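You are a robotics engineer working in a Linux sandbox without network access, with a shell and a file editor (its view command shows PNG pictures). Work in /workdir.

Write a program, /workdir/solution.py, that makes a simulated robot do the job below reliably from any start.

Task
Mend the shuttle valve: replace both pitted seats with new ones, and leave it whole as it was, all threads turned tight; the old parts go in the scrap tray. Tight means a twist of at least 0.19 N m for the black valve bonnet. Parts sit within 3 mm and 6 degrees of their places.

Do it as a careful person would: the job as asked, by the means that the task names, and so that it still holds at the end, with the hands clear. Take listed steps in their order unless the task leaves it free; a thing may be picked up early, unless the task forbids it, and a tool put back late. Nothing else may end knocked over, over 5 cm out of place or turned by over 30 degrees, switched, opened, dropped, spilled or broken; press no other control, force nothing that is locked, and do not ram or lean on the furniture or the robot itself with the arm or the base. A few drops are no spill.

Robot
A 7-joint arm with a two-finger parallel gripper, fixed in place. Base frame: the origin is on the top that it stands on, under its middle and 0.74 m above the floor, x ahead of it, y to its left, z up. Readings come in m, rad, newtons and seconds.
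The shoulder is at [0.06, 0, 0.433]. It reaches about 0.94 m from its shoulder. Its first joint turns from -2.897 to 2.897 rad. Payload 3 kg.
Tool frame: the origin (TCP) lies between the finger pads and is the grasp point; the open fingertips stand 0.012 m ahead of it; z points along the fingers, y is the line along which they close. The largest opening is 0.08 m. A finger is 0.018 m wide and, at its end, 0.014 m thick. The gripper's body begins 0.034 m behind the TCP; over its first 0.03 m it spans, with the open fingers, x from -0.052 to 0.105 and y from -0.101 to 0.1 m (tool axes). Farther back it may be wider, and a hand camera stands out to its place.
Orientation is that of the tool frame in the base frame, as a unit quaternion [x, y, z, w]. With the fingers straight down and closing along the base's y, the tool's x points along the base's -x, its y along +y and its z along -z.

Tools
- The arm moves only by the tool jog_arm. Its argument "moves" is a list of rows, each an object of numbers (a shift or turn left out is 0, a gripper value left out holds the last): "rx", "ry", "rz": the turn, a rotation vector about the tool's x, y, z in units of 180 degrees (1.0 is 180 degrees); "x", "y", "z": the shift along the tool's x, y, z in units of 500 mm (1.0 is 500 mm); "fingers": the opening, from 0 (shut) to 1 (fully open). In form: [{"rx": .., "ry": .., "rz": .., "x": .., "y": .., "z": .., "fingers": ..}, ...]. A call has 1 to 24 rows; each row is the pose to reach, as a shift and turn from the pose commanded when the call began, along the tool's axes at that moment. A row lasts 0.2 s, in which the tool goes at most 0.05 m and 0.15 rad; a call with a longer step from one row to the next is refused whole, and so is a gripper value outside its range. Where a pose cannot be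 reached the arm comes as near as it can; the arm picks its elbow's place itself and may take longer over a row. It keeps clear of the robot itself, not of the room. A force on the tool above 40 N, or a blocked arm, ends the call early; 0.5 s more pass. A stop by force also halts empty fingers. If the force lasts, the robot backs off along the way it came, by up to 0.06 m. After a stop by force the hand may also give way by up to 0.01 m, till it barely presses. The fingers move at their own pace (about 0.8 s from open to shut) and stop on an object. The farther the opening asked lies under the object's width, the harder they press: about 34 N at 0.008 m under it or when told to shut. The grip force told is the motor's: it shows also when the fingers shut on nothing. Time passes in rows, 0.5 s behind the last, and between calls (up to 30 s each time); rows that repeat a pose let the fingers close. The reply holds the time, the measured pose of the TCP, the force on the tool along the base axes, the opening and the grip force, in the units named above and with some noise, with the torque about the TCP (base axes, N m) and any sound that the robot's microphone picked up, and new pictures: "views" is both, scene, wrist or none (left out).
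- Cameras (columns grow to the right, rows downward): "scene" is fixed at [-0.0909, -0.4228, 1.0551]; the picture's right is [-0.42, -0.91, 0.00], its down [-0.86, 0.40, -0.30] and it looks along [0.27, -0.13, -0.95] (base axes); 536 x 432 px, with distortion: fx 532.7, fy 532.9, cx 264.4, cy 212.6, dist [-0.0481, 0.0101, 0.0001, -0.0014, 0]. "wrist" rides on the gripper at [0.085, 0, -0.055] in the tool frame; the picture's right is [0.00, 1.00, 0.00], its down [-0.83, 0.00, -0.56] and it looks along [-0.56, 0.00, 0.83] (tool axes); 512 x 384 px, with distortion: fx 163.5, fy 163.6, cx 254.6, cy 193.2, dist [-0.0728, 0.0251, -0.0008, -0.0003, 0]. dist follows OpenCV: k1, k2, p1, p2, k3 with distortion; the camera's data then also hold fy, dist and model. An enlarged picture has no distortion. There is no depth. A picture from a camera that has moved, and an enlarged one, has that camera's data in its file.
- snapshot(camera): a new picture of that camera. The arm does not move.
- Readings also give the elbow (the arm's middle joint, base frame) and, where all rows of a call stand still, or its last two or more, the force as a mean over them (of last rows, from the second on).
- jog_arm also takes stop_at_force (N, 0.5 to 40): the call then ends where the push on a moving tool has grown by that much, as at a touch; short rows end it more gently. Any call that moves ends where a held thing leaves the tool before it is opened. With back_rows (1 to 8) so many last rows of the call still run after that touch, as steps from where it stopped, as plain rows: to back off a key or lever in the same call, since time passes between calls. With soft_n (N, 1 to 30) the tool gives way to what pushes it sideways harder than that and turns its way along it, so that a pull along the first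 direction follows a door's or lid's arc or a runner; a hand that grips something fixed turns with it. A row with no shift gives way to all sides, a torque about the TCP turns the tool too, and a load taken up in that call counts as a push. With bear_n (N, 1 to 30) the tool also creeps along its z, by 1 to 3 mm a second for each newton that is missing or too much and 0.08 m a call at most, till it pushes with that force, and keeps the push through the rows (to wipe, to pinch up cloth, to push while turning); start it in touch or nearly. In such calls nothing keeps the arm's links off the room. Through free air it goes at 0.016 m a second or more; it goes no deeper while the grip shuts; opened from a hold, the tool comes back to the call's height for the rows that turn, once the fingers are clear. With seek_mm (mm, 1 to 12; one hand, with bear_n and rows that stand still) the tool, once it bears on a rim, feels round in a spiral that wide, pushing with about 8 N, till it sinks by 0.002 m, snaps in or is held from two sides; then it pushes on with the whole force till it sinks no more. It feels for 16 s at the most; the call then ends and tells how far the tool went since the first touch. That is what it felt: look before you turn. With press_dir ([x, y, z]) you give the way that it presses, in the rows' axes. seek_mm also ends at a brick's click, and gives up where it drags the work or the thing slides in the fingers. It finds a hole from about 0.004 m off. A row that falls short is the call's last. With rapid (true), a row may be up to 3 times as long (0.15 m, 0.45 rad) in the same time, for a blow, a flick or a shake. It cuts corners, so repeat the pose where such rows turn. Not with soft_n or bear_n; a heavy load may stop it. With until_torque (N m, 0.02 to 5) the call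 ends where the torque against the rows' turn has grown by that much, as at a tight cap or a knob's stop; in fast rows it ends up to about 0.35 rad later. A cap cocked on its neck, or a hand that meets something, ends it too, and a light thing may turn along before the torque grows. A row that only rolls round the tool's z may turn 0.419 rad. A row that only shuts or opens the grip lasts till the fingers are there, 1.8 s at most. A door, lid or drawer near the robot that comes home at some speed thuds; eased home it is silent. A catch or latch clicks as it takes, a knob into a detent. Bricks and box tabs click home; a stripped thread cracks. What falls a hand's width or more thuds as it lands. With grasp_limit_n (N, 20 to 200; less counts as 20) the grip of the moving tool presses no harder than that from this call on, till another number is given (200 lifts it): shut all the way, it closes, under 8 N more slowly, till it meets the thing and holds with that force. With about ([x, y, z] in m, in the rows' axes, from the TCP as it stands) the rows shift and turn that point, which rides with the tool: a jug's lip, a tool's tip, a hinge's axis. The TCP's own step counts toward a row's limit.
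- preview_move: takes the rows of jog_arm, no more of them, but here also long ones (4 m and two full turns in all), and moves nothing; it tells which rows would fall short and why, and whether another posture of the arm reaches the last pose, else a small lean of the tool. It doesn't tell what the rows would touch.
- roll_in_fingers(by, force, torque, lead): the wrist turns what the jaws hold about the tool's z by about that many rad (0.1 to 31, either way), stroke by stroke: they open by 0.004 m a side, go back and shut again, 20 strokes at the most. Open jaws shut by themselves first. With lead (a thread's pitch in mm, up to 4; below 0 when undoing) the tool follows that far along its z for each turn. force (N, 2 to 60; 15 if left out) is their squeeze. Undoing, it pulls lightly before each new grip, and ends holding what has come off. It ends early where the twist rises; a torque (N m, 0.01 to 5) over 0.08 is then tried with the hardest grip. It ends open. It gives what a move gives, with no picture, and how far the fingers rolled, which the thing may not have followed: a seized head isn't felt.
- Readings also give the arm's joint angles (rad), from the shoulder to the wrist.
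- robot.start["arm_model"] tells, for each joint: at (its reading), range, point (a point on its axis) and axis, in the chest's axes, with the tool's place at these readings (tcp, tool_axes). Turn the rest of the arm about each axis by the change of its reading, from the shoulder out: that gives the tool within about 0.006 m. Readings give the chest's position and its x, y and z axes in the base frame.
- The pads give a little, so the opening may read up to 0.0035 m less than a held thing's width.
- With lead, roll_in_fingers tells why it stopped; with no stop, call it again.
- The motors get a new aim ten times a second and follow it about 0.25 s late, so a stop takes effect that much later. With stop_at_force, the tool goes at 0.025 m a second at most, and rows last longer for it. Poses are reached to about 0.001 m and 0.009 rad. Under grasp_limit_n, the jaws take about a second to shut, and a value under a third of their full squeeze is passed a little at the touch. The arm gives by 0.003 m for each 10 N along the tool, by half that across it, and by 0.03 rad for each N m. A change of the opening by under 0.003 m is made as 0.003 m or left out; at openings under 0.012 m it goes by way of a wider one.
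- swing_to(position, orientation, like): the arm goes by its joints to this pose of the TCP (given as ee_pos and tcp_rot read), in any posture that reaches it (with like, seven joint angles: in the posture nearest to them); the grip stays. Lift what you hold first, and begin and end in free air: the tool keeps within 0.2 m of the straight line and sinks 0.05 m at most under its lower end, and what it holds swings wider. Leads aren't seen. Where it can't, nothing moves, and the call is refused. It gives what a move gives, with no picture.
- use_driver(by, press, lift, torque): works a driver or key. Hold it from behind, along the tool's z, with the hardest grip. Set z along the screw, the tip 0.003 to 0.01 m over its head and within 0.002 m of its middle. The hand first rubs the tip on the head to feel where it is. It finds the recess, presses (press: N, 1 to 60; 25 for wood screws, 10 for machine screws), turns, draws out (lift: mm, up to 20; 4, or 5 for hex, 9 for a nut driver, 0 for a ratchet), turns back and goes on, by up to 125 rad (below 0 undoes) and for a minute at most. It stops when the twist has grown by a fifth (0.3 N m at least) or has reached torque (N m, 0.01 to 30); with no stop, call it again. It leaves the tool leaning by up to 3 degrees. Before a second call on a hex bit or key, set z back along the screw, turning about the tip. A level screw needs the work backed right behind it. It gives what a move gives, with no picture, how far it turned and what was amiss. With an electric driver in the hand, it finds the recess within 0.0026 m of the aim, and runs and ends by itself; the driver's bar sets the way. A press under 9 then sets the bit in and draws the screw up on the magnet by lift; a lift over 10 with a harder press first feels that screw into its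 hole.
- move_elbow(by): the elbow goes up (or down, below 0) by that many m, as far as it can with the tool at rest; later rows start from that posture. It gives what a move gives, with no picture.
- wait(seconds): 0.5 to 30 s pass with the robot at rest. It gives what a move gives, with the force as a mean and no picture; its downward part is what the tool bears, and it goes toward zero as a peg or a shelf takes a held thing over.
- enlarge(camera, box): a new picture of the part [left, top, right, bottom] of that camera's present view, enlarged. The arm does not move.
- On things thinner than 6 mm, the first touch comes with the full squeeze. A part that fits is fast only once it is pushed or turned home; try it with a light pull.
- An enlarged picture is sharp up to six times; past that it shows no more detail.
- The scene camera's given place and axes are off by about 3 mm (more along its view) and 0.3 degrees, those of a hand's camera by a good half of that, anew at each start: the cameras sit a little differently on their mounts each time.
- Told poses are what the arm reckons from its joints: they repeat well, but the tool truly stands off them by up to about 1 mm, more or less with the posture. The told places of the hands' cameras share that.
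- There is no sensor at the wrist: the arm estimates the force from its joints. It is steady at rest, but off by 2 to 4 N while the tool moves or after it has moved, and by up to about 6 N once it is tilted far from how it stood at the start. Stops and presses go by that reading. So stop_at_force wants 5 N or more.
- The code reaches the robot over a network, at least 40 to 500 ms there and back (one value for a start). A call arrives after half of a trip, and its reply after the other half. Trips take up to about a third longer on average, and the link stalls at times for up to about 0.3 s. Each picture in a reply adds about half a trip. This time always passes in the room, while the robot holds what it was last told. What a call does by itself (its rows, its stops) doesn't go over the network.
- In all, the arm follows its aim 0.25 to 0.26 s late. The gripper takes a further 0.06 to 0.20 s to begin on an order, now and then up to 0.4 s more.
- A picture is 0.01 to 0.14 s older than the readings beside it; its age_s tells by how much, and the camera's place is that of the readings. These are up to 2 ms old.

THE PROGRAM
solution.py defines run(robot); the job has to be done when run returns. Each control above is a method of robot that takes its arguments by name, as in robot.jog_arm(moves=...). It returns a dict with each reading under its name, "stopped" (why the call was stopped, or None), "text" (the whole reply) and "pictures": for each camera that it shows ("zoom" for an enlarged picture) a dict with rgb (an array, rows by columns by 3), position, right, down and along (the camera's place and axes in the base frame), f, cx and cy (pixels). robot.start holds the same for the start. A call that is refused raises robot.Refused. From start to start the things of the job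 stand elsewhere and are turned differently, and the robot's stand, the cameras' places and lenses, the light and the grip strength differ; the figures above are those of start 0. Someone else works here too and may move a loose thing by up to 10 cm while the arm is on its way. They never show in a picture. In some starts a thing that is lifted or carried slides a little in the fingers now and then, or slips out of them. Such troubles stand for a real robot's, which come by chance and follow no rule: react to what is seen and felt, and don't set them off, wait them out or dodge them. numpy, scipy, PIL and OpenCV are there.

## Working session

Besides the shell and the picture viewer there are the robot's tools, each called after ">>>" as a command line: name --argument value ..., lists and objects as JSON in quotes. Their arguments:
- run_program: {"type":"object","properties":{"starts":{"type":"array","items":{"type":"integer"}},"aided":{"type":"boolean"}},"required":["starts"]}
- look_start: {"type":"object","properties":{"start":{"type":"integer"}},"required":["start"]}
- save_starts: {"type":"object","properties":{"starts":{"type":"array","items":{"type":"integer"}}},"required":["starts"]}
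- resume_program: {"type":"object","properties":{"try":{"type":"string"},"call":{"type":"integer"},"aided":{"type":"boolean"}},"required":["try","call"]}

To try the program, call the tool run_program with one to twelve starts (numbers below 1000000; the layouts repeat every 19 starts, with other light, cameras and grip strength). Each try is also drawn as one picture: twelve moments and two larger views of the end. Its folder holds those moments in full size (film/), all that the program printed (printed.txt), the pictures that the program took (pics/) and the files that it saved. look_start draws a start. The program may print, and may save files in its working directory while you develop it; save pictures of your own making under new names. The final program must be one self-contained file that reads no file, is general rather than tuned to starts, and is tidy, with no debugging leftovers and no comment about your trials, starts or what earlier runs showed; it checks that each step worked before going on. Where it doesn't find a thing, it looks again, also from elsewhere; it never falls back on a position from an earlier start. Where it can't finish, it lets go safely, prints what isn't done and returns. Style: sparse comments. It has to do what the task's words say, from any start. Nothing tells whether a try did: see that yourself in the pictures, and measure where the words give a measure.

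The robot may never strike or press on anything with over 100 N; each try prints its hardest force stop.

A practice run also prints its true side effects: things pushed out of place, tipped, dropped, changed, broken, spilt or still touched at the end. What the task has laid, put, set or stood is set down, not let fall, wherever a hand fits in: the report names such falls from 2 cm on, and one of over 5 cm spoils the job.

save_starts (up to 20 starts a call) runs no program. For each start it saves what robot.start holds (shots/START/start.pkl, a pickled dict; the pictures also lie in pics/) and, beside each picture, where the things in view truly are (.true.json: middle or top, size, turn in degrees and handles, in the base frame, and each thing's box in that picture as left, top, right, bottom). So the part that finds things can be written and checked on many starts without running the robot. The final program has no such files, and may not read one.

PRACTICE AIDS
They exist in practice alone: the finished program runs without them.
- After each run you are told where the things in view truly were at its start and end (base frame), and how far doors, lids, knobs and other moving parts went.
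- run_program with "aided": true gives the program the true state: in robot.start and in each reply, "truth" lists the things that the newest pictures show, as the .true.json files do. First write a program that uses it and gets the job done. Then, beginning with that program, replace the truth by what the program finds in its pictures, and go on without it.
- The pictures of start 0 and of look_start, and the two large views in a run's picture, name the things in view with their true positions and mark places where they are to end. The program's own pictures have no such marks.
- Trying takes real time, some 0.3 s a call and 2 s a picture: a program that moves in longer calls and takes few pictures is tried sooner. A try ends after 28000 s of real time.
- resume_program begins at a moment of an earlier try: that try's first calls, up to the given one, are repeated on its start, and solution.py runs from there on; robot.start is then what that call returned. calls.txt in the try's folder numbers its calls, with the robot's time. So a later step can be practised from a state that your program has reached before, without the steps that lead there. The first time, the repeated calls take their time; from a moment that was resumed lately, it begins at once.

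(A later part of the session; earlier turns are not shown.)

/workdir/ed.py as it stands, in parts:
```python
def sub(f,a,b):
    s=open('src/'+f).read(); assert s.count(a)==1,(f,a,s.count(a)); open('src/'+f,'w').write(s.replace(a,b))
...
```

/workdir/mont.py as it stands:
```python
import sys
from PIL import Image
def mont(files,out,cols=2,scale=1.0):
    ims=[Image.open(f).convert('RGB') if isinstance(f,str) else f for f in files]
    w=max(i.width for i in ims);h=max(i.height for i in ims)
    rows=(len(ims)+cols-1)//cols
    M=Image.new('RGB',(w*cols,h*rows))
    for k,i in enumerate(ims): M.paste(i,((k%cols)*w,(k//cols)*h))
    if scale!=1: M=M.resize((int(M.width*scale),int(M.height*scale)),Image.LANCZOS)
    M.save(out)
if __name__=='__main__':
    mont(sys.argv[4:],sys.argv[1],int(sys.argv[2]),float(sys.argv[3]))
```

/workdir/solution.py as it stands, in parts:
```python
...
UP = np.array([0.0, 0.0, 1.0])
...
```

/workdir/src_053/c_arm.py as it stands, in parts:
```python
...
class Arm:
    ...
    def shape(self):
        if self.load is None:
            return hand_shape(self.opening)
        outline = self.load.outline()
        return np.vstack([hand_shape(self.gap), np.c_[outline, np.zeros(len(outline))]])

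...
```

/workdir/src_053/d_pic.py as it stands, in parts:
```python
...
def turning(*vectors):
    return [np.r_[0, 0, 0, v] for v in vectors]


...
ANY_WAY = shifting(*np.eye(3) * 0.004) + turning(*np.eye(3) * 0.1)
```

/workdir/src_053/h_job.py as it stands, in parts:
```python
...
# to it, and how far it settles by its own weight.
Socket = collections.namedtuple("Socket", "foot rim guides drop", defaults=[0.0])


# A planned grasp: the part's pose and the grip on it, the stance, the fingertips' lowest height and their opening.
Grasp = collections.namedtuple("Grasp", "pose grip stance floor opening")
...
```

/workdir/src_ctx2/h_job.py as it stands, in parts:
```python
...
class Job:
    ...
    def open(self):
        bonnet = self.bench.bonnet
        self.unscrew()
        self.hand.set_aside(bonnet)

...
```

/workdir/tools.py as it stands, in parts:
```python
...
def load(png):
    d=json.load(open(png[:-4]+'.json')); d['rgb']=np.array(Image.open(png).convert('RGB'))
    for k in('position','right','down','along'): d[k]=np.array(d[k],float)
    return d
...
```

```bash
cd /workdir && ./build.sh final && wc solution.py && awk 'length>120' solution.py; python -m pyflakes solution.py 2>&1 | head; grep -n "print(\|open(\|truth\|pickle\|#" solution.py; python - <<'P'
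import re,ast
s=open('/workdir/solution.py').read(); t=ast.parse(s)
names=set()
for n in ast.walk(t):
    if isinstance(n,(ast.FunctionDef,ast.ClassDef)): names.add(n.name)
    if isinstance(n,ast.Name) and isinstance(n.ctx,ast.Store): names.add(n.id)
    if isinstance(n,ast.Attribute) and isinstance(n.ctx,ast.Store): names.add(n.attr)
    if isinstance(n,ast.arg): names.add(n.arg)
print([n for n in names if len(re.findall(r'\b'+n+r'\b',s))<2])
P
cat src/d_pic.py src/f_cue.py
```

```text
 1808  9962 88435 solution.py
python3.13: No module named pyflakes
760:# A grip: the part's width there, and the TCP's height over its foot.
1280:# Where a part goes: the place of its foot, the height of the rim that it passes, the poses that show the line
1281:# to it, and how far it settles by its own weight.
1285:# A planned grasp: the part's pose and the grip on it, the stance, the fingertips' lowest height and their opening.
1651:# A goal: what it is, a test whether it is met, and a step towards it.
1804:        print("The valve is mended.")
1806:        print(f"Not done, from {job.task} on: {trouble}.")
['run']
class Picture:
    """A picture with its camera."""

    def __init__(self, data):
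        self.rgb = np.asarray(data["rgb"], np.float32)
        self.position = np.array(data["position"], float)
        self.axes = np.array([data["right"], data["down"], data["along"]], float)
        self.focal = np.array([data["f"], data.get("fy", data["f"])], float)
        self.centre = np.array([data["cx"], data["cy"]], float)
        self.dist = np.array(data.get("dist", np.zeros(5)), float)
        self.size = np.array(self.rgb.shape[1::-1])

    def project(self, points):
        local = (points - self.position) @ self.axes.T
        xy = np.clip(local[..., :2] / np.maximum(local[..., 2:], 1e-6), -3, 3)
        if self.dist.any():
            k1, k2, p1, p2, k3 = self.dist
            x, y = xy[..., 0], xy[..., 1]
            r = x * x + y * y
            xy = np.stack([x * k + 2 * p1 * x * y + p2 * (r + 2 * x * x),
                           y * k + 2 * p2 * x * y + p1 * (r + 2 * y * y)], -1)
        return xy * self.focal + self.centre

    def inside(self, pixels, border=1):
        return ((pixels >= border) & (pixels <= self.size - 1 - border)).all(-1)

    def scale(self, point):
        """Pixels to the metre at that point."""
        return self.focal[0] / max((point - self.position) @ self.axes[2], 1e-3)

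    def edge_map(self, sigma):
        """The colour gradient's outer product (xx, xy, yy), scaled to the height of a step."""
        smooth = cv2.GaussianBlur(np.log(self.rgb + 30), (0, 0), sigma)
        gy, gx = (g * 2.5 * sigma for g in np.gradient(smooth, axis=(0, 1)))
        return np.dstack([(gx * gx).mean(2), (gx * gy).mean(2), (gy * gy).mean(2)])

    def contrast(self, sigma):
        return np.sqrt(self.edge_map(sigma)[..., ::2].sum(2))


def sample(image, pixels):
    uv = pixels.reshape(-1, 2).astype(np.float32)
    padded = np.vstack([uv, np.zeros((-len(uv) % 1024, 2), np.float32)]).reshape(-1, 1024, 2)
    values = cv2.remap(image, padded, None, cv2.INTER_LINEAR)
    return values.reshape(-1, *image.shape[2:])[:len(uv)].reshape(pixels.shape[:-1] + image.shape[2:])


def edge_strength(edge_map, pixels, normals):
    """How strong an edge with that normal lies at each pixel."""
    xx, xy, yy = np.moveaxis(sample(edge_map, pixels), -1, 0)
    u, v = normals[..., 0], normals[..., 1]
    across = np.maximum(xx * u * u + 2 * xy * u * v + yy * v * v, 0)
    return np.maximum(np.sqrt(across) - np.sqrt(np.maximum(xx + yy - across, 0)), 0)


class Edges:
    """Points on a model's edges, with their directions, to be laid over a picture."""

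    def __init__(self, picture, points, tangents, least=12):
        seen = picture.inside(picture.project(points), 3)
        self.picture, self.points, self.tangents = picture, points[seen], tangents[seen]
        self.count = max(len(self.points), least)

    def normals(self):
        along = unit(self.picture.project(self.points + 1e-4 * self.tangents) - self.picture.project(self.points))
        return along[:, ::-1] * (1, -1)

    def scores(self, edge_map, shifts):
        """The share of the model that lies on edges, for each shift."""
        if len(self.points) < 12:
            return np.zeros(len(shifts))
        strength = edge_strength(edge_map, self.picture.project(self.points + shifts[:, None]), self.normals())
        return (strength / (strength + 0.08)).sum(1) / self.count

    def offsets(self, edge_map, reach):
        """The distance to the nearest edge along each normal, and that edge's weight."""
        steps = np.arange(-reach - 0.5, reach + 0.75, 0.5)
        normals = self.normals()[:, None]
        pixels = self.picture.project(self.points)[:, None] + steps[:, None] * normals
        strength = edge_strength(edge_map, pixels, normals)
        before, middle, after = strength[:, :-2], strength[:, 1:-1], strength[:, 2:]
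        peaks = np.where((middle > before) & (middle >= after), middle, 0)
        best = (peaks * np.exp(-(steps[1:-1] / reach) ** 2)).argmax(1)
        a, b, c, peak = (m[np.arange(len(best)), best] for m in (before, middle, after, peaks))
        fine = np.clip(0.5 * (a - c) / np.minimum(a - 2 * b + c, -1e-9), -1, 1)
        return steps[1:-1][best] + 0.5 * fine, peak ** 2 / (peak ** 2 + 0.06 ** 2)

    def refine(self, pivot, freedoms, rounds=8):
        """Settle on the picture's edges; each freedom is the likely shift and turn (6 numbers).

        Gives the shift of the pivot, the turn about it and the share of the model that is seen.
        """
        freedoms = np.array(freedoms, float)
        amounts, start, tangents = np.zeros(len(freedoms)), self.points, self.tangents
        if len(start) < 12:
            return np.zeros(3), np.eye(3), 0.0
        edge_map = self.picture.edge_map(1.2)
        for reach in np.linspace(5, 2, rounds):
            offsets, weights = self.offsets(edge_map, reach)
            weights = weights / (1 + (offsets / (0.4 * reach)) ** 2) ** 2
            drift = freedoms[:, None, :3] + np.cross(freedoms[:, None, 3:], self.points - pivot)
            moved = self.picture.project(self.points + 0.01 * drift) - self.picture.project(self.points)
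            slope = (100 * moved * self.normals()).sum(-1)
            weighted = slope * weights * 40 / len(weights)
            amounts += np.linalg.solve(weighted @ slope.T + np.eye(len(amounts)), weighted @ offsets - amounts)
            shift, spin = np.split(amounts @ freedoms, 2)
            turn = Rotation.from_rotvec(spin).as_matrix()
            self.points, self.tangents = (start - pivot) @ turn.T + pivot + shift, tangents @ turn.T
        offsets, weights = self.offsets(edge_map, 2)
        return shift, turn, weights[np.abs(offsets) < 1.3].sum() / self.count


def shifting(*vectors):
    return [np.r_[v, 0, 0, 0] for v in vectors]


def turning(*vectors):
    return [np.r_[0, 0, 0, v] for v in vectors]


def segments(pairs, spacing=0.001):
    points, tangents = [], []
    for a, b in np.array(pairs, float):
        count = max(2, int(np.linalg.norm(b - a) / spacing))
        points.append(a + (np.arange(count)[:, None] + 0.5) / count * (b - a))
        tangents.append(np.tile(unit(b - a), (count, 1)))
    return np.vstack(points), np.vstack(tangents)


class Part:
    """A shape in mm: round profiles of (radius, height) pairs from its foot up, and upright prisms."""

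    def __init__(self, outer=(), inner=(), bands=(), prisms=(), enough=0.4):
        self.outer, self.inner, bands = (np.array(p, float).reshape(-1, 2) / 1000 for p in (outer, inner, bands))
        self.circles = np.vstack([self.outer, self.inner, bands])
        self.prisms = [(np.array(corners, float) / 1000, low / 1000, high / 1000) for corners, low, high in prisms]
        self.lines = []
        for corners, low, high in self.prisms:
            for a, b in zip(corners, np.roll(corners, -1, 0)):
                self.lines += [(flat(a, low), flat(b, low)), (flat(a, high), flat(b, high)),
                               (flat(a, low), flat(a, high))]
        self.hull = np.vstack([ring(r, z, 12) for r, z in self.outer] + self.lines)
        self.radius, self.height = np.linalg.norm(self.hull[:, :2], axis=1).max(), self.hull[:, 2].max()
        self.size, self.enough = max(self.radius, self.height / 2.2), enough

    def covers(self, points, skin=1e-4):
        radius, z = np.linalg.norm(points[..., :2], axis=-1), points[..., 2]
        solid = np.zeros(z.shape, bool)
        if len(self.outer):
            solid = (radius < np.interp(z, *self.outer.T[::-1], 0, 0) - skin) & (z < self.height - skin)
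        for corners, low, high in self.prisms:
            inward = unit(np.roll(corners, -1, 0) - corners)[:, ::-1] * (-1, 1)
            depth = (points[..., :2] @ inward.T - (corners * inward).sum(1)).min(-1)
            solid |= (depth > skin) & (z > low + skin) & (z < high - skin)
        if len(self.inner):
            solid &= radius > np.interp(z, *self.inner.T[::-1], 0) + skin
        return solid


class Pose:
    """Where a part is: the middle of its foot and its axes, with the share of its edges that was seen."""

    def __init__(self, part, foot, axes=np.eye(3), support=0.0):
        self.part, self.foot, self.axes, self.support = part, np.array(foot, float), axes, support
        self.axis = axes[:, 2]
        self.middle, self.top = self.at(part.height / 2), self.at(part.height)
        self.tilt = math.acos(np.clip(self.axis[2], -1, 1))
        self.askew, self.lying = self.tilt > 0.1, self.tilt > 0.75
        self.yaw = math.atan2(*axes[1::-1, 2 if self.askew else 0])

    def at(self, height):
        return self.foot + height * self.axis

    def world(self, points):
        return np.asarray(points) @ self.axes.T + self.foot

    def local(self, points):
        return (points - self.foot) @ self.axes

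    def moved(self, shift, turn=np.eye(3), pivot=0.0):
        return Pose(self.part, turn @ (self.foot - pivot) + pivot + shift, turn @ self.axes, self.support)

    def turned(self, angle):
        return self.moved(0.0, rot_z(angle), self.middle)

    def flipped(self):
        return Pose(self.part, self.top, self.axes * (-1, 1, -1), self.support)

    def outline(self):
        return self.world(self.part.hull)

    @property
    def base(self):
        """The point under the middle that is level with the lowest edge."""
        return flat(self.middle, self.outline()[:, 2].min())

    @property
    def sure(self):
        return self.support > self.part.enough - 0.07 * self.askew

    @property
    def peak(self):
        return self.outline()[:, 2].max()

    def edges(self, picture, screens=(), spacing=0.001):
        """The rims, flanks and ridges that the camera sees past the part itself and the screens."""
        part, lines = self.part, list(self.part.lines)
        x, y, _ = self.local(picture.position)
        for (r0, z0), (r1, z1) in zip(part.outer, part.outer[1:]):
            for side in (-1, 1) if r0 == r1 and math.hypot(x, y) > 1.2 * r0 else ():
                spoke = rot_z(math.atan2(y, x) + side * math.acos(r0 / math.hypot(x, y)))[:, 0] * r0
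                lines.append((flat(spoke, z0), flat(spoke, z1)))
        pieces = [segments(lines, spacing)] if lines else []
        for radius, z in part.circles:
            rim = ring(radius, z, max(12, int(math.tau * radius / spacing)))
            pieces.append((rim, unit(np.cross(UP, rim))))
        points, tangents = (np.vstack(column) for column in zip(*pieces))
        points, tangents = self.world(points), tangents @ self.axes.T
        facing = np.flatnonzero(unscreened(picture, points, [self]))
        _, distinct = np.unique(picture.project(points[facing]) // 2.5 @ (1, 1e4), return_index=True)
        points, tangents = points[facing[distinct]], tangents[facing[distinct]]
        seen = unscreened(picture, points, screens)
        return Edges(picture, points[seen], tangents[seen], len(points) / 2)


def resting(part, point, yaw=0.0, tilt=0.0):
    """The part on a level face, its middle over that point of the face."""
    pose = Pose(part, np.zeros(3), rot_z(yaw) @ rot_y(tilt) @ rot_z(math.pi / 2 * (tilt > 0)))
    return pose.moved(point - pose.base)


def unscreened(picture, points, screens):
    sights = picture.position - points
    depths = np.geomspace(0.0005, np.linalg.norm(sights, axis=1).min(), 70)
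    return ~buried(points[:, None] + unit(sights)[:, None] * depths[:, None], screens).any(1)


def buried(points, poses, skin=1e-4):
    inside = np.zeros(points.shape[:-1], bool)
    for pose in poses:
        inside |= pose.part.covers(pose.local(points), skin)
    return inside


def match(picture, guesses, reach, freedoms, screens=(), ways=np.eye(3)[:2], keep=3, taken=None):
    """The pose that fits best: each guess is shifted along the ways, not into taken places, and the best settle."""
    pixel = 1 / picture.scale(guesses[0].middle)
    step = max(2 * pixel, 0.0005, np.max(reach) / 16)
    spacing = max(3 * pixel, 0.001, guesses[0].part.radius / 25)
    shifts = grid(*[span(r, step) for r in np.broadcast_to(reach, len(ways))]) @ np.array(ways)
    edge_map, ranked = picture.edge_map(max(0.6 * step / pixel, 1.2)), []
    for guess in guesses:
        scores = guess.edges(picture, screens, 1.5 * spacing).scores(edge_map, shifts)
        if taken:
            scores[taken(guess.middle + shifts)] = 0
        ranked.append((scores.max(), guess.moved(shifts[scores.argmax()])))
    settled = []
    for _, pose in sorted(ranked, key=lambda item: -item[0])[:keep]:
        shift, turn, pose.support = pose.edges(picture, screens, spacing).refine(pose.middle, freedoms)
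        settled.append(pose.moved(shift, turn, pose.middle))
    return max(settled, key=lambda pose: pose.support)


ON_LEVEL = shifting(*np.diag([0.003, 0.003, 0.0005])) + turning(0.05 * UP)

ANY_WAY = shifting(*np.eye(3) * 0.004) + turning(*np.eye(3) * 0.1)
def silhouette(picture, points, margin=2):
    """The pixels that the hull of these points covers."""
    mask = np.zeros(picture.rgb.shape[:2], np.uint8)
    ahead = points[(points - picture.position) @ picture.axes[2] > 0.005]
    if len(ahead) > 2:
        hull = cv2.convexHull(np.clip(picture.project(ahead), -5000, 5000).round().astype(np.int32))
        cv2.fillConvexPoly(mask, hull, 1)
        cv2.polylines(mask, [hull], True, 1, 2 * margin + 1)
    return mask > 0


class Overview:
    """A wide picture, with maps from -1 to 1 of what is red, dark and printed; 0 where the hand hides the view."""

    def __init__(self, picture, hidden):
        self.picture, self.open = picture, ~hidden
        tone = np.log(cv2.GaussianBlur(picture.rgb, (0, 0), 0.7) + 30)
        light = tone.mean(2) - np.median(tone.mean(2)[self.open])
        ink = (picture.contrast(1.0) > 0.12) & self.open
        inked, shown = (cv2.GaussianBlur(mask.astype(np.float32), (0, 0), 9) for mask in (ink, self.open))
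        near = np.ones((5, 5), np.uint8)
        cues = {"red": cv2.dilate((tone[..., 0] - tone[..., 1:].max(2) - 0.45) / 0.2, near),
                "dark": (-light - 0.35) / 0.2,
                "white": cv2.dilate((light - 0.15) / 0.15, near),
                "print": (inked / (shown + 0.01) - 0.12) / 0.1}
        self.cues = {name: (np.clip(cue, -1, 1) * self.open).astype(np.float32) for name, cue in cues.items()}

    def cue(self, name, points):
        return sample(self.cues[name], self.picture.project(points))

    def spots(self, level, mask):
        """The points of that level where something small stands out within the mask, and how strongly."""
        edge_map = self.picture.edge_map(1.0) * (mask & self.open)[..., None]
        xx, xy, yy = np.moveaxis(cv2.GaussianBlur(edge_map, (0, 0), 2.5), -1, 0)
        strength = np.sqrt(np.maximum((xx + yy) / 2 - np.hypot((xx - yy) / 2, xy), 0)) * self.open
        line = span(0.7, 0.002)
        cells = grid(line, line, [0.0]).reshape(len(line), len(line), 3) + flat(self.picture.position, level)
        laid = sample(strength.astype(np.float32), self.picture.project(cells))
        peaks = (laid == ndimage.maximum_filter(laid, 21)) & (laid > 0.03)
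        return cells[peaks], laid[peaks]


def likely_places(views, marks, centre, count):
    """Score, place and yaw where the marks (cue, weight, points) best fit the views, best first."""
    step, reach, pad = 0.006, 0.72, 70
    line = span(reach + pad * step, step)
    size, cells = len(line) - 2 * pad, grid(line, line, [0.0]).reshape(len(line), len(line), 3) + flat(centre)
    layers = {(name, z): np.mean([view.cue(name, cells + z * UP) for view in views], 0)
              for name, _, points in marks for z in set(points[:, 2])}
    best, best_yaw = np.full((size, size), -np.inf), np.zeros((size, size))
    for yaw in np.radians(np.arange(0, 360, 4)):
        score = np.zeros((size, size), np.float32)
        for name, weight, points in marks:
            for (i, j), z in zip((points @ rot_z(yaw).T / step).round().astype(int)[:, :2] + pad, points[:, 2]):
                score += weight / len(points) * layers[name, z][i:i + size, j:j + size]
        best_yaw[score > best] = yaw
        best = np.maximum(best, score)
    peaks = np.argwhere(best == ndimage.maximum_filter(best, 11))
    found = [(best[i, j], cells[i + pad, j + pad], best_yaw[i, j]) for i, j in peaks]
    return sorted(found, key=lambda item: -item[0])[:count]


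def on_leaflet(across, up):
    """Points of the leaflet's face, in a frame at the middle of its front foot."""
    return grid(across, up) @ np.array([(LEAFLET_HALF, 0, 0), (0, *LEAFLET_TOP)])


LEAFLET_MARKS = [("print", 1.0, on_leaflet(np.linspace(-0.9, 0.9, 8), np.linspace(0.08, 0.92, 6))),
                 ("print", -0.3, on_leaflet((-1.25, 1.25), np.linspace(0.08, 0.92, 6))),
                 ("print", -0.2, grid(np.linspace(-0.18, 0.18, 6), [-0.05], [0.0])),
                 ("dark", -0.5, on_leaflet(np.linspace(-0.9, 0.9, 8), np.linspace(0.08, 0.92, 6)))]
VALVE_MARKS = [("red", 1.0, np.array([(0, 0, 0.142)])),
               ("red", 0.6, grid((-0.053, 0.053), [0.0], [0.04])),
               ("dark", 0.5, grid([0.0], [0.0], (0.08, 0.1, 0.12))),
               ("dark", 0.7, grid((-0.06, 0.06), (-0.03, 0.03), [0.008])),
               ("dark", -0.5, grid((-0.095, 0.095), (-0.06, 0.0, 0.06), [0.0])),
               ("red", -1.0, grid((-0.06, 0.06), (-0.035, 0.035), [0.008])),
               ("white", 0.4, np.array([flat(HOLDER_PLACE, 0.016)]))]
TRAY_MARKS = [("red", 1.0, grid(np.linspace(-0.06, 0.06, 5), np.linspace(-0.04, 0.04, 4), [0.02])),
              ("red", -0.3, grid((-0.09, 0.09), (-0.04, 0.0, 0.04), [0.02])),
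              ("red", -0.3, grid((-0.06, 0.0, 0.06), (-0.07, 0.07), [0.02]))]


def fit_leaflet(views, guesses):
    """The share of the leaflet's outline that shows, and its place and yaw, near the best of the guesses."""
    corners = on_leaflet((-1, 1), (0, 1))[[0, 2, 3, 1]]
    points, tangents = segments(list(zip(corners, np.roll(corners, -1, 0))), 0.02)

    def settle(place, yaw, reach, step, sigma):
        shifts, options = grid(span(reach, step), span(reach, step), [0.0]), []
        maps = [view.picture.edge_map(sigma) * view.open[..., None] for view in views]
        for turned in yaw + span(3.5 * reach, 5 * step):
            laid = [Edges(view.picture, points @ rot_z(turned).T + place, tangents @ rot_z(turned).T) for view in views]
            scores = sum(edges.scores(edge_map, shifts) * len(edges.points) for edges, edge_map in zip(laid, maps))
            options.append((scores.max() / len(points) / len(views), place + shifts[scores.argmax()], turned))
        return max(options, key=lambda option: option[0])

    rough = [settle(place, yaw, 0.056, 0.008, 2.5) for _, place, yaw in guesses]
    return max((settle(place, yaw, 0.012, 0.003, 1.2) for _, place, yaw in rough), key=lambda option: option[0])
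```

```bash
cd /workdir && python - <<'P'
from ed import *
sub('d_pic.py','''turning(0.05 * UP)

ANY_WAY''','''turning(0.05 * UP)
ANY_WAY''')
sub('h_job.py','''defaults=[0.0])


# A planned''','''defaults=[0.0])

# A planned''')
P
./build.sh final && md5sum solution.py && tail -12 solution.py
```

```text
d71444045428f6de42339f57836d955e  solution.py
        self.achieve([self.scrapped(old_upper), self.scrapped(old_lower)])


def run(robot):
    job = Job(robot)
    try:
        job.mend()
        print("The valve is mended.")
    except (Trouble, robot.Refused) as trouble:
        print(f"Not done, from {job.task} on: {trouble}.")
        with contextlib.suppress(robot.Refused):
            job.hand.withdraw()
```

>>> run_program --starts '[1001,1002,1003,1004,1005,1006,1007,1008,1009,1010,1011,1012]'

```text
start 1001: the program ran to its end; ended at 676 s after 339 calls; force stops 0; side effects: none; picture: runs/055_start1001/film.png
truly, at the start (base frame, m): new seat middle [0.323, -0.552, 0.011], turned 151.0 degrees; new seat middle [0.323, -0.366, 0.011], turned 147.0 degrees; black valve bonnet middle [0.152, -0.286, 0.099], turned 135.0 degrees; red bonnet cap middle [0.152, -0.286, 0.139], turned 135.0 degrees; scrap tray top [0.4, -0.725, 0.004], turned 159.0 degrees; shuttle valve leaflet middle [0.0, -0.58, 0.133], turned 154.0 degrees
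truly, at the end (base frame, m): black valve bonnet middle [0.152, -0.286, 0.099], turned 70.0 degrees; red bonnet cap middle [0.152, -0.286, 0.139], turned 70.0 degrees; pitted seat middle [0.355, -0.708, 0.015], turned 134.0 degrees; pitted seat middle [0.387, -0.691, 0.015], turned -165.0 degrees; scrap tray top [0.4, -0.725, 0.004], turned 159.0 degrees; scrap tray middle [0.4, -0.725, 0.014], turned 159.0 degrees; shuttle valve leaflet middle [0.0, -0.58, 0.133], turned 154.0 degrees
The valve is mended.

start 1002: the program ran to its end; ended at 609 s after 306 calls; force stops 0; side effects: none; picture: runs/055_start1002/film.png
truly, at the start (base frame, m): new seat middle [0.184, -0.65, 0.011], turned 109.0 degrees; new seat middle [0.042, -0.531, 0.011], turned -123.0 degrees; black valve bonnet middle [0.308, -0.668, 0.099], turned -45.0 degrees; red bonnet cap middle [0.308, -0.668, 0.139], turned -45.0 degrees; scrap tray top [0.219, -0.418, 0.004], turned 83.0 degrees; scrap tray middle [0.219, -0.418, 0.014], turned 83.0 degrees; shuttle valve leaflet middle [0.497, -0.287, 0.133], turned -52.0 degrees
truly, at the end (base frame, m): black valve bonnet middle [0.308, -0.668, 0.099], turned -60.0 degrees; red bonnet cap middle [0.308, -0.668, 0.139], turned -60.0 degrees; pitted seat middle [0.221, -0.394, 0.015], turned -92.0 degrees; pitted seat middle [0.216, -0.443, 0.015], turned -51.0 degrees; scrap tray top [0.219, -0.418, 0.004], turned 83.0 degrees; scrap tray middle [0.219, -0.418, 0.014], turned 83.0 degrees; shuttle valve leaflet middle [0.497, -0.287, 0.133], turned -52.0 degrees
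The valve is mended.

start 1003: the program ran to its end; ended at 1561 s after 935 calls; force stops 0; side effects: sv shuttle on the floor; picture: runs/055_start1003/film.png
truly, at the start (base frame, m): new seat middle [0.295, 0.168, 0.011], turned -159.0 degrees; new seat middle [0.273, 0.227, 0.011], turned 29.0 degrees; black valve bonnet middle [0.527, 0.449, 0.099], turned 45.0 degrees; red bonnet cap middle [0.527, 0.449, 0.139], turned 45.0 degrees; scrap tray top [0.501, 0.192, 0.004], turned 111.0 degrees; shuttle valve leaflet middle [0.204, 0.534, 0.133], turned 53.0 degrees
truly, at the end (base frame, m): new seat middle [0.295, 0.168, 0.011], turned -159.0 degrees; new seat middle [0.273, 0.227, 0.011], turned 29.0 degrees; black valve bonnet middle [0.36, 0.23, 0.044], turned 20.0 degrees; red bonnet cap middle [0.36, 0.23, 0.085], turned 20.0 degrees; pitted seat middle [0.527, 0.45, 0.069], turned 45.0 degrees; pitted seat middle [0.49, 0.226, 0.015], turned 37.0 degrees; scrap tray top [0.501, 0.192, 0.004], turned 111.0 degrees; scrap tray middle [0.501, 0.192, 0.014], turned 111.0 degrees; shuttle valve leaflet middle [0.204, 0.534, 0.133], turned 53.0 degrees
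Not done, from taking the shuttle out on: the shuttle is not to be seen.

start 1004: the program ran to its end; ended at 548 s after 349 calls; force stops 0; side effects: none; picture: runs/055_start1004/film.png
truly, at the start (base frame, m): new seat middle [0.125, 0.788, 0.011], turned -47.0 degrees; new seat middle [0.18, 0.487, 0.011], turned -22.0 degrees; black valve bonnet middle [0.145, 0.36, 0.099], turned -90.0 degrees; red bonnet cap middle [0.145, 0.36, 0.139], turned -90.0 degrees; scrap tray top [0.298, 0.634, 0.004], turned -174.0 degrees; shuttle valve leaflet middle [0.57, 0.492, 0.133], turned -93.0 degrees; scrap tray middle [0.298, 0.634, 0.014], turned -174.0 degrees
truly, at the end (base frame, m): black valve bonnet middle [0.145, 0.36, 0.099], turned 30.0 degrees; red bonnet cap middle [0.145, 0.36, 0.139], turned 30.0 degrees; pitted seat middle [0.29, 0.604, 0.015], turned -103.0 degrees; pitted seat middle [0.278, 0.631, 0.015], turned -114.0 degrees; scrap tray top [0.298, 0.634, 0.004], turned -174.0 degrees; scrap tray middle [0.298, 0.634, 0.014], turned -174.0 degrees; shuttle valve leaflet middle [0.57, 0.492, 0.133], turned -93.0 degrees
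The valve is mended.

start 1005: the program ran to its end; ended at 787 s after 437 calls; force stops 0; side effects: none; picture: runs/055_start1005/film.png
truly, at the start (base frame, m): new seat middle [0.182, -0.468, 0.011], turned -46.0 degrees; new seat middle [0.109, -0.263, 0.011], turned -24.0 degrees; black valve bonnet middle [0.145, -0.69, 0.099], turned -90.0 degrees; red bonnet cap middle [0.145, -0.69, 0.139], turned -90.0 degrees; scrap tray top [0.21, -0.304, 0.004], turned -89.0 degrees
truly, at the end (base frame, m): black valve bonnet middle [0.145, -0.69, 0.099], turned -110.0 degrees; red bonnet cap middle [0.145, -0.69, 0.139], turned -110.0 degrees; pitted seat middle [0.21, -0.304, 0.015], turned 163.0 degrees; pitted seat middle [0.211, -0.34, 0.016], turned 31.0 degrees; scrap tray top [0.21, -0.304, 0.004], turned -89.0 degrees; scrap tray middle [0.21, -0.304, 0.014], turned -89.0 degrees; shuttle valve leaflet middle [0.462, -0.601, 0.133], turned -87.0 degrees
The valve is mended.

start 1006: the program ran to its end; ended at 521 s after 329 calls; force stops 0; side effects: none; picture: runs/055_start1006/film.png
truly, at the start (base frame, m): new seat middle [0.4, 0.52, 0.011], turned 32.0 degrees; new seat middle [0.197, 0.761, 0.011], turned 106.0 degrees; black valve bonnet middle [0.195, 0.36, 0.099], turned -90.0 degrees; red bonnet cap middle [0.195, 0.36, 0.139], turned -90.0 degrees; scrap tray top [0.058, 0.604, 0.004], turned 139.0 degrees
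truly, at the end (base frame, m): black valve bonnet middle [0.195, 0.36, 0.099], turned 50.0 degrees; red bonnet cap middle [0.195, 0.36, 0.139], turned 50.0 degrees; pitted seat middle [0.086, 0.58, 0.015], turned -141.0 degrees; pitted seat middle [0.041, 0.62, 0.015], turned -60.0 degrees; scrap tray top [0.058, 0.604, 0.004], turned 139.0 degrees; scrap tray middle [0.058, 0.604, 0.014], turned 139.0 degrees
The valve is mended.

start 1007: the program ran to its end; ended at 615 s after 331 calls; force stops 0; side effects: none; picture: runs/055_start1007/film.png
truly, at the start (base frame, m): new seat middle [0.02, -0.413, 0.011], turned -48.0 degrees; new seat middle [0.147, -0.275, 0.011], turned 82.0 degrees; black valve bonnet middle [0.145, -0.69, 0.099], turned -90.0 degrees; red bonnet cap middle [0.145, -0.69, 0.139], turned -90.0 degrees; scrap tray top [0.287, -0.236, 0.004], turned -125.0 degrees; shuttle valve leaflet middle [0.489, -0.419, 0.133], turned -90.0 degrees; scrap tray middle [0.287, -0.236, 0.014], turned -125.0 degrees
truly, at the end (base frame, m): black valve bonnet middle [0.145, -0.69, 0.099], turned 20.0 degrees; red bonnet cap middle [0.145, -0.69, 0.139], turned 20.0 degrees; pitted seat middle [0.3, -0.216, 0.015], turned 45.0 degrees; pitted seat middle [0.284, -0.264, 0.015], turned -114.0 degrees; scrap tray top [0.287, -0.236, 0.004], turned -125.0 degrees; scrap tray middle [0.287, -0.236, 0.014], turned -125.0 degrees; shuttle valve leaflet middle [0.489, -0.419, 0.133], turned -90.0 degrees
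The valve is mended.

start 1008: the program ran to its end; ended at 541 s after 323 calls; force stops 0; side effects: none; picture: runs/055_start1008/film.png
truly, at the start (base frame, m): new seat middle [0.326, 0.539, 0.011], turned -98.0 degrees; new seat middle [0.287, 0.302, 0.011], turned 118.0 degrees; black valve bonnet middle [0.255, 0.69, 0.099], turned 90.0 degrees; red bonnet cap middle [0.255, 0.69, 0.139], turned 90.0 degrees; scrap tray top [0.272, 0.19, 0.004], turned 22.0 degrees; shuttle valve leaflet middle [-0.062, 0.464, 0.133], turned 107.0 degrees
truly, at the end (base frame, m): black valve bonnet middle [0.255, 0.69, 0.099], turned 70.0 degrees; red bonnet cap middle [0.255, 0.69, 0.139], turned 70.0 degrees; pitted seat middle [0.306, 0.173, 0.015], turned 131.0 degrees; pitted seat middle [0.315, 0.207, 0.015], turned -19.0 degrees; scrap tray top [0.272, 0.19, 0.004], turned 22.0 degrees; scrap tray middle [0.272, 0.19, 0.014], turned 22.0 degrees
The valve is mended.

start 1009: the program ran to its end; ended at 752 s after 403 calls; force stops 0; side effects: none; picture: runs/055_start1009/film.png
truly, at the start (base frame, m): new seat middle [0.631, 0.073, 0.011], turned 37.0 degrees; new seat middle [0.427, 0.103, 0.011], turned 108.0 degrees; black valve bonnet middle [0.64, 0.195, 0.099], turned 0.0 degrees; red bonnet cap middle [0.64, 0.195, 0.139], turned 0.0 degrees; scrap tray top [0.156, 0.278, 0.004], turned -118.0 degrees
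truly, at the end (base frame, m): black valve bonnet middle [0.64, 0.195, 0.099], turned 90.0 degrees; red bonnet cap middle [0.64, 0.195, 0.139], turned 90.0 degrees; pitted seat middle [0.161, 0.288, 0.015], turned -99.0 degrees; pitted seat middle [0.177, 0.32, 0.015], turned 4.0 degrees; scrap tray top [0.155, 0.277, 0.004], turned -118.0 degrees; scrap tray middle [0.155, 0.277, 0.014], turned -118.0 degrees
The valve is mended.

start 1010: the program ran to its end; ended at 675 s after 335 calls; force stops 0; side effects: none; picture: runs/055_start1010/film.png
truly, at the start (base frame, m): new seat middle [0.165, -0.337, 0.011], turned 86.0 degrees; new seat middle [0.179, -0.421, 0.011], turned 98.0 degrees; black valve bonnet middle [0.145, -0.69, 0.099], turned -90.0 degrees; red bonnet cap middle [0.145, -0.69, 0.139], turned -90.0 degrees; scrap tray top [0.002, -0.33, 0.004], turned -62.0 degrees; scrap tray middle [0.002, -0.33, 0.014], turned -62.0 degrees; shuttle valve leaflet middle [0.389, -0.593, 0.133], turned -83.0 degrees
truly, at the end (base frame, m): black valve bonnet middle [0.145, -0.69, 0.099], turned -100.0 degrees; red bonnet cap middle [0.145, -0.69, 0.139], turned -100.0 degrees; pitted seat middle [0.027, -0.344, 0.015], turned 78.0 degrees; pitted seat middle [-0.016, -0.354, 0.015], turned -80.0 degrees; scrap tray top [0.002, -0.33, 0.004], turned -62.0 degrees; scrap tray middle [0.002, -0.33, 0.014], turned -62.0 degrees
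The valve is mended.

start 1011: the program ran to its end; ended at 726 s after 364 calls; force stops 0; side effects: none; picture: runs/055_start1011/film.png
truly, at the start (base frame, m): new seat middle [0.59, 0.411, 0.011], turned -178.0 degrees; new seat middle [0.435, 0.241, 0.011], turned 9.0 degrees; black valve bonnet middle [0.31, 0.255, 0.099], turned 180.0 degrees; red bonnet cap middle [0.31, 0.255, 0.139], turned 180.0 degrees; scrap tray top [0.862, 0.18, 0.004], turned -15.0 degrees; shuttle valve leaflet middle [0.453, -0.015, 0.133], turned 169.0 degrees
truly, at the end (base frame, m): black valve bonnet middle [0.31, 0.255, 0.099], turned -50.0 degrees; red bonnet cap middle [0.31, 0.255, 0.139], turned -50.0 degrees; pitted seat middle [0.831, 0.157, 0.015], turned 94.0 degrees; pitted seat middle [0.813, 0.192, 0.015], turned 35.0 degrees; scrap tray top [0.862, 0.18, 0.004], turned -15.0 degrees; scrap tray middle [0.862, 0.18, 0.014], turned -15.0 degrees; shuttle valve leaflet middle [0.453, -0.015, 0.133], turned 169.0 degrees
The valve is mended.

start 1012: the program ran to its end; ended at 536 s after 324 calls; force stops 0; side effects: none; picture: runs/055_start1012/film.png
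truly, at the start (base frame, m): new seat middle [0.17, 0.615, 0.011], turned 39.0 degrees; new seat middle [0.315, 0.659, 0.011], turned 33.0 degrees; black valve bonnet middle [0.195, 0.36, 0.099], turned -90.0 degrees; red bonnet cap middle [0.195, 0.36, 0.139], turned -90.0 degrees; scrap tray top [0.329, 0.545, 0.004], turned -85.0 degrees; scrap tray middle [0.329, 0.545, 0.014], turned -85.0 degrees; shuttle valve leaflet middle [0.575, 0.54, 0.133], turned -83.0 degrees
truly, at the end (base frame, m): black valve bonnet middle [0.195, 0.36, 0.099], turned -10.0 degrees; red bonnet cap middle [0.195, 0.36, 0.139], turned -10.0 degrees; pitted seat middle [0.328, 0.568, 0.015], turned -125.0 degrees; pitted seat middle [0.335, 0.496, 0.015], turned -104.0 degrees; scrap tray top [0.329, 0.545, 0.004], turned -85.0 degrees; scrap tray middle [0.329, 0.545, 0.014], turned -85.0 degrees; shuttle valve leaflet middle [0.575, 0.54, 0.133], turned -83.0 degrees
The valve is mended.
```

View /workdir/runs/055_start1003/film.png

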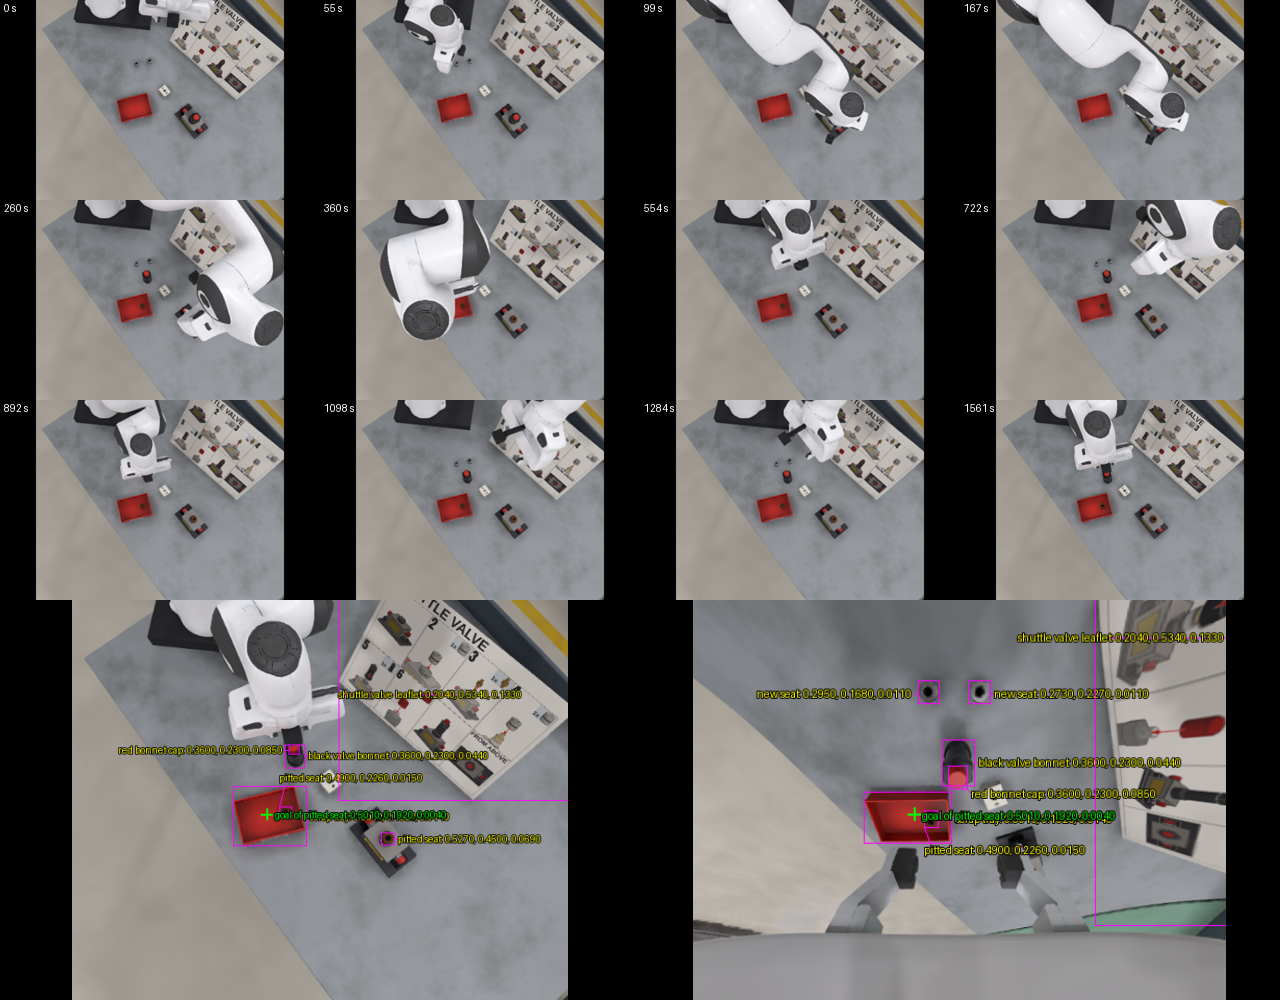

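```bash
cd /workdir && ls runs/055_start1003 runs/055_start1003/pics | head -20; cat runs/055_start1003/printed.txt; sed -n '100,135p' runs/055_start1003/calls.txt | cut -c1-200
```

```text
runs/055_start1003:
calls.txt
film
film.png
pics
printed.txt
solution.py

runs/055_start1003/pics:
000_scene.json
000_scene.png
000_wrist.json
000_wrist.png
003_wrist.json
003_wrist.png
004_zoom.json
004_zoom.png
008_wrist.json
008_wrist.png
012_wrist.json
Not done, from taking the shuttle out on: the shuttle is not to be seen.
100 224.0 s jog_arm
101 225.6 s jog_arm
102 226.0 s enlarge
103 227.7 s jog_arm
104 229.1 s jog_arm
105 231.9 s swing_to
106 233.2 s wait
107 233.6 s enlarge
108 235.3 s jog_arm
109 235.6 s enlarge
110 237.1 s jog_arm
111 239.3 s jog_arm
112 240.8 s jog_arm
113 242.3 s jog_arm
114 244.1 s jog_arm
115 245.5 s wait
116 247.1 s jog_arm
117 249.1 s jog_arm
118 252.9 s swing_to
119 254.2 s wait
120 254.6 s snapshot
121 255.3 s enlarge
122 256.6 s enlarge
123 258.4 s enlarge
124 260.2 s enlarge
125 261.6 s enlarge
126 262.8 s enlarge
127 264.5 s enlarge
128 266.5 s enlarge
129 268.2 s enlarge
130 270.0 s enlarge
131 271.6 s enlarge
132 273.2 s enlarge
133 274.8 s enlarge
134 276.8 s enlarge
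135 278.6 s enlarge
```

```bash
cd /workdir && python - <<'P'
import glob,cv2,numpy as np
T=[]
for r in sorted(glob.glob('runs/055_*')):
    if '1003' in r: continue
    z=sorted(glob.glob(r+'/pics/*_zoom.png')); im=cv2.resize(cv2.imread(z[-12]),(320,240)); cv2.putText(im,r[-4:],(5,20),0,.7,(0,255,255),2); T.append(im)
T.append(T[0]*0)
cv2.imwrite('m_stack.png',np.vstack([np.hstack(T[i:i+4]) for i in range(0,12,4)]))
P
```

```text
(no output)
```

View /workdir/m_stack.png

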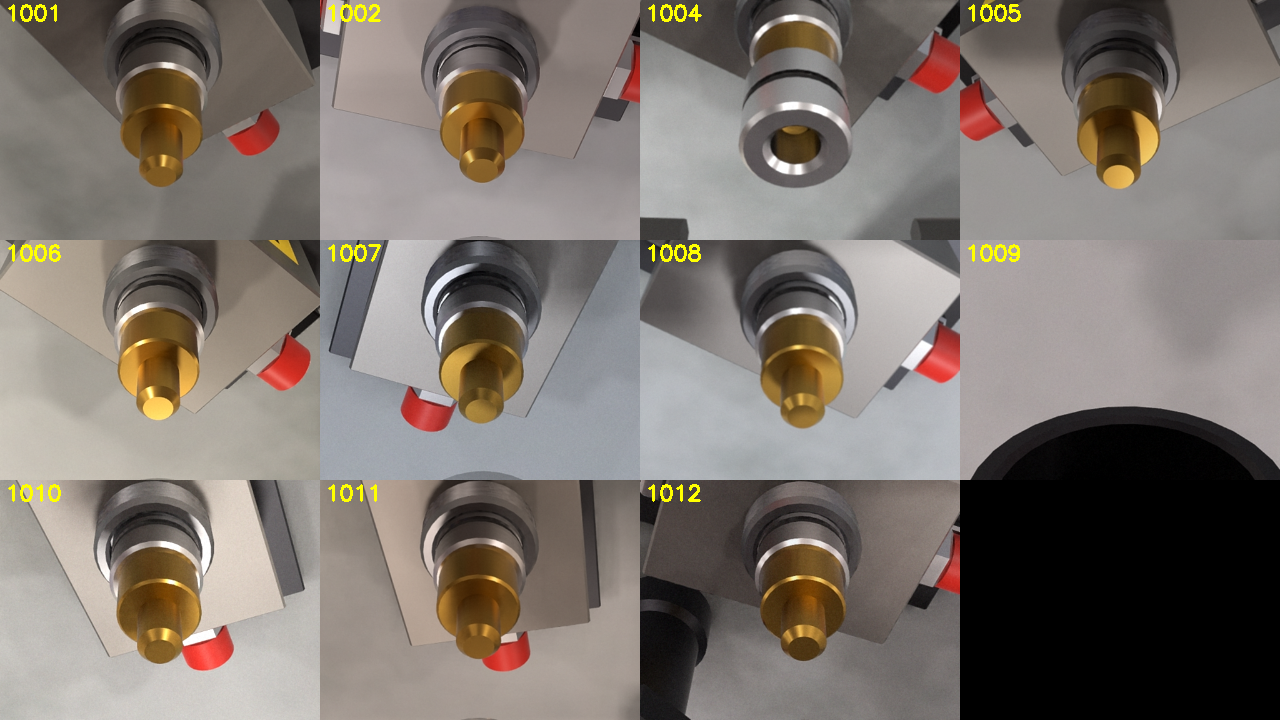

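```bash
cd /workdir && cat > stack.py <<'P'
import glob,cv2,sys,json,numpy as np
T=[]
for r in sorted(glob.glob(f'runs/{sys.argv[1]}_*')):
    C=[l.split() for l in open(r+'/calls.txt') if l[0].isdigit()]
    first=next(i for i in range(len(C)) if all(c[3]=='jog_arm' for c in C[i:i+12]))
    print(r[-4:],'late overviews at',[int(c[0]) for c in C[first:] if c[3]=='snapshot'][:12],'stops',[int(b[0]) for a,b in zip(C,C[1:]) if b[3]=='wait' and a[3]=='jog_arm'][:12])
    best=None
    for f in sorted(glob.glob(r+'/pics/*_zoom.png'))[::-1]:
        im=cv2.imread(f); b,g,rr=(im.astype(float)+8).transpose(2,0,1); y=(g*g/rr/b>1.6)&(rr>g)&(g>40)
        j=json.load(open(f[:-4]+'.json')); 
        if y.mean()>.004 and y[:, im.shape[1]//3:2*im.shape[1]//3].mean()>.02 and j['position'][2]>.19:
            best=im
            if (im.mean(2)<25).mean()<.05: break
    im=cv2.resize(best,(256,192)); cv2.putText(im,r[-4:],(5,20),0,.7,(0,255,255),2); T.append(im)
T+=[T[0]*0]*(12-len(T))
cv2.imwrite('m_stack.png',np.vstack([np.hstack(T[i:i+4]) for i in range(0,12,4)]))
P
python stack.py 055
```

```text
1001 late overviews at [] stops [38, 136, 173, 205, 231, 257]
1002 late overviews at [] stops [123]
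1003 late overviews at [120, 140, 160, 177, 195, 216, 236, 258, 278, 329, 348, 367] stops [115]
1004 late overviews at [] stops [187]
1005 late overviews at [101, 246] stops [196, 239]
1006 late overviews at [] stops []
1007 late overviews at [] stops [178]
1008 late overviews at [] stops [124]
1009 late overviews at [101, 263] stops [147, 258, 312, 314]
1010 late overviews at [] stops []
1011 late overviews at [171] stops [166, 198, 202]
1012 late overviews at [] stops [104, 128, 247, 249]
```

View /workdir/m_stack.png

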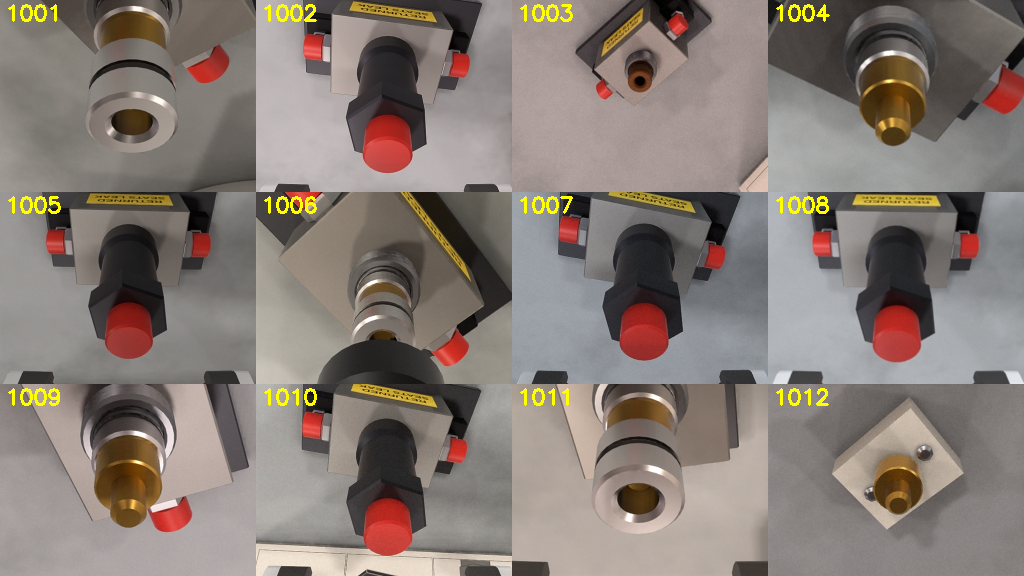

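```bash
cd /workdir && python - <<'P'
s=open('stack.py').read()
a=s.index("    best=None"); b=s.index("    im=cv2.resize(best")
s=s[:a]+'''    for f in sorted(glob.glob(r+'/pics/*_zoom.png'))[::-1]:
        best=cv2.imread(f); w=best.shape[1]; m=best[:,int(.42*w):int(.58*w)].astype(float)+8; b,g,rr=m.transpose(2,0,1)
        y=(g*g/rr/b>1.4)&(rr>g)&(g>.55*rr); red=rr>1.9*g; dark=(m.max(2)<62)&(rr<1.3*b)
        if y.mean()>.02 and red.mean()<.01 and dark.mean()<.2: break
'''+s[b:]
open('stack.py','w').write(s)
P
python stack.py 055 >/dev/null
```

```text
(no output)
```

View /workdir/m_stack.png

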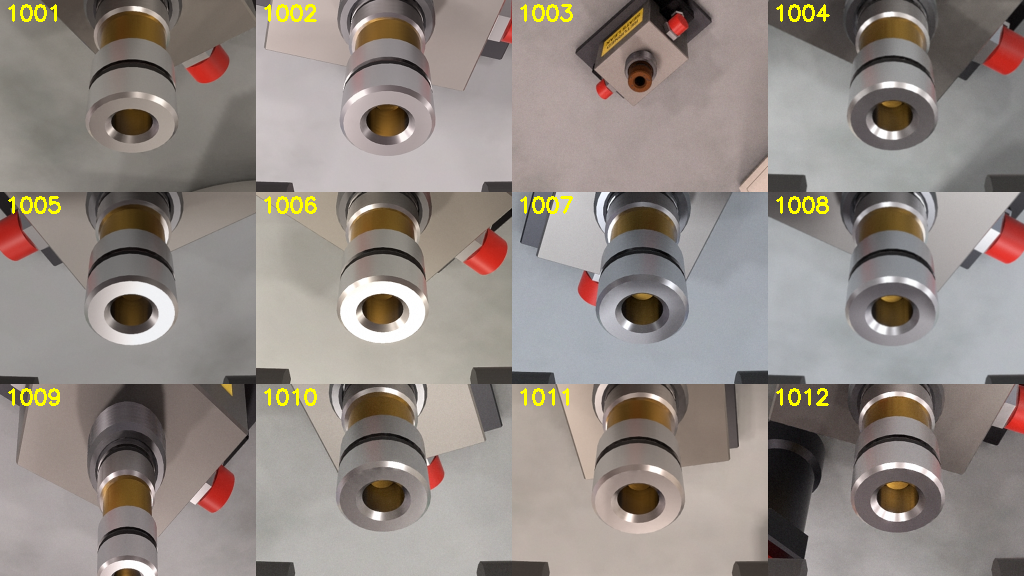

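```bash
cd /workdir && for k in 1005 1009; do sed -n '86,106p' runs/055_start$k/calls.txt | awk '{printf "%s:%s ",$1,$4}'; echo; done; python mont.py m.png 4 0.5 $(ls runs/055_start1005/pics/{09[0-9],10[0-1]}_*.png | tail -4) $(ls runs/055_start1009/pics/{09[0-9],10[0-1]}_*.png | tail -4); ls runs/055_start1005/pics/{09[0-9],10[0-1]}_*.png runs/055_start1009/pics/{09[0-9],10[0-1]}_*.png 2>/dev/null
```

```text
86:wait 87:enlarge 88:jog_arm 89:enlarge 90:jog_arm 91:jog_arm 92:jog_arm 93:jog_arm 94:jog_arm 95:swing_to 96:wait 97:jog_arm 98:jog_arm 99:swing_to 100:wait 101:snapshot 102:enlarge 103:swing_to 104:wait 105:enlarge 106:swing_to 
86:wait 87:enlarge 88:jog_arm 89:enlarge 90:jog_arm 91:jog_arm 92:jog_arm 93:jog_arm 94:jog_arm 95:swing_to 96:wait 97:jog_arm 98:jog_arm 99:swing_to 100:wait 101:snapshot 102:enlarge 103:swing_to 104:wait 105:enlarge 106:jog_arm 
runs/055_start1005/pics/098_zoom.png
runs/055_start1005/pics/099_zoom.png
runs/055_start1009/pics/098_zoom.png
runs/055_start1009/pics/099_zoom.pngls: cannot access 'runs/055_start1005/pics/10[0-1]_*.png': No such file or directory
ls: cannot access 'runs/055_start1009/pics/10[0-1]_*.png': No such file or directory
```

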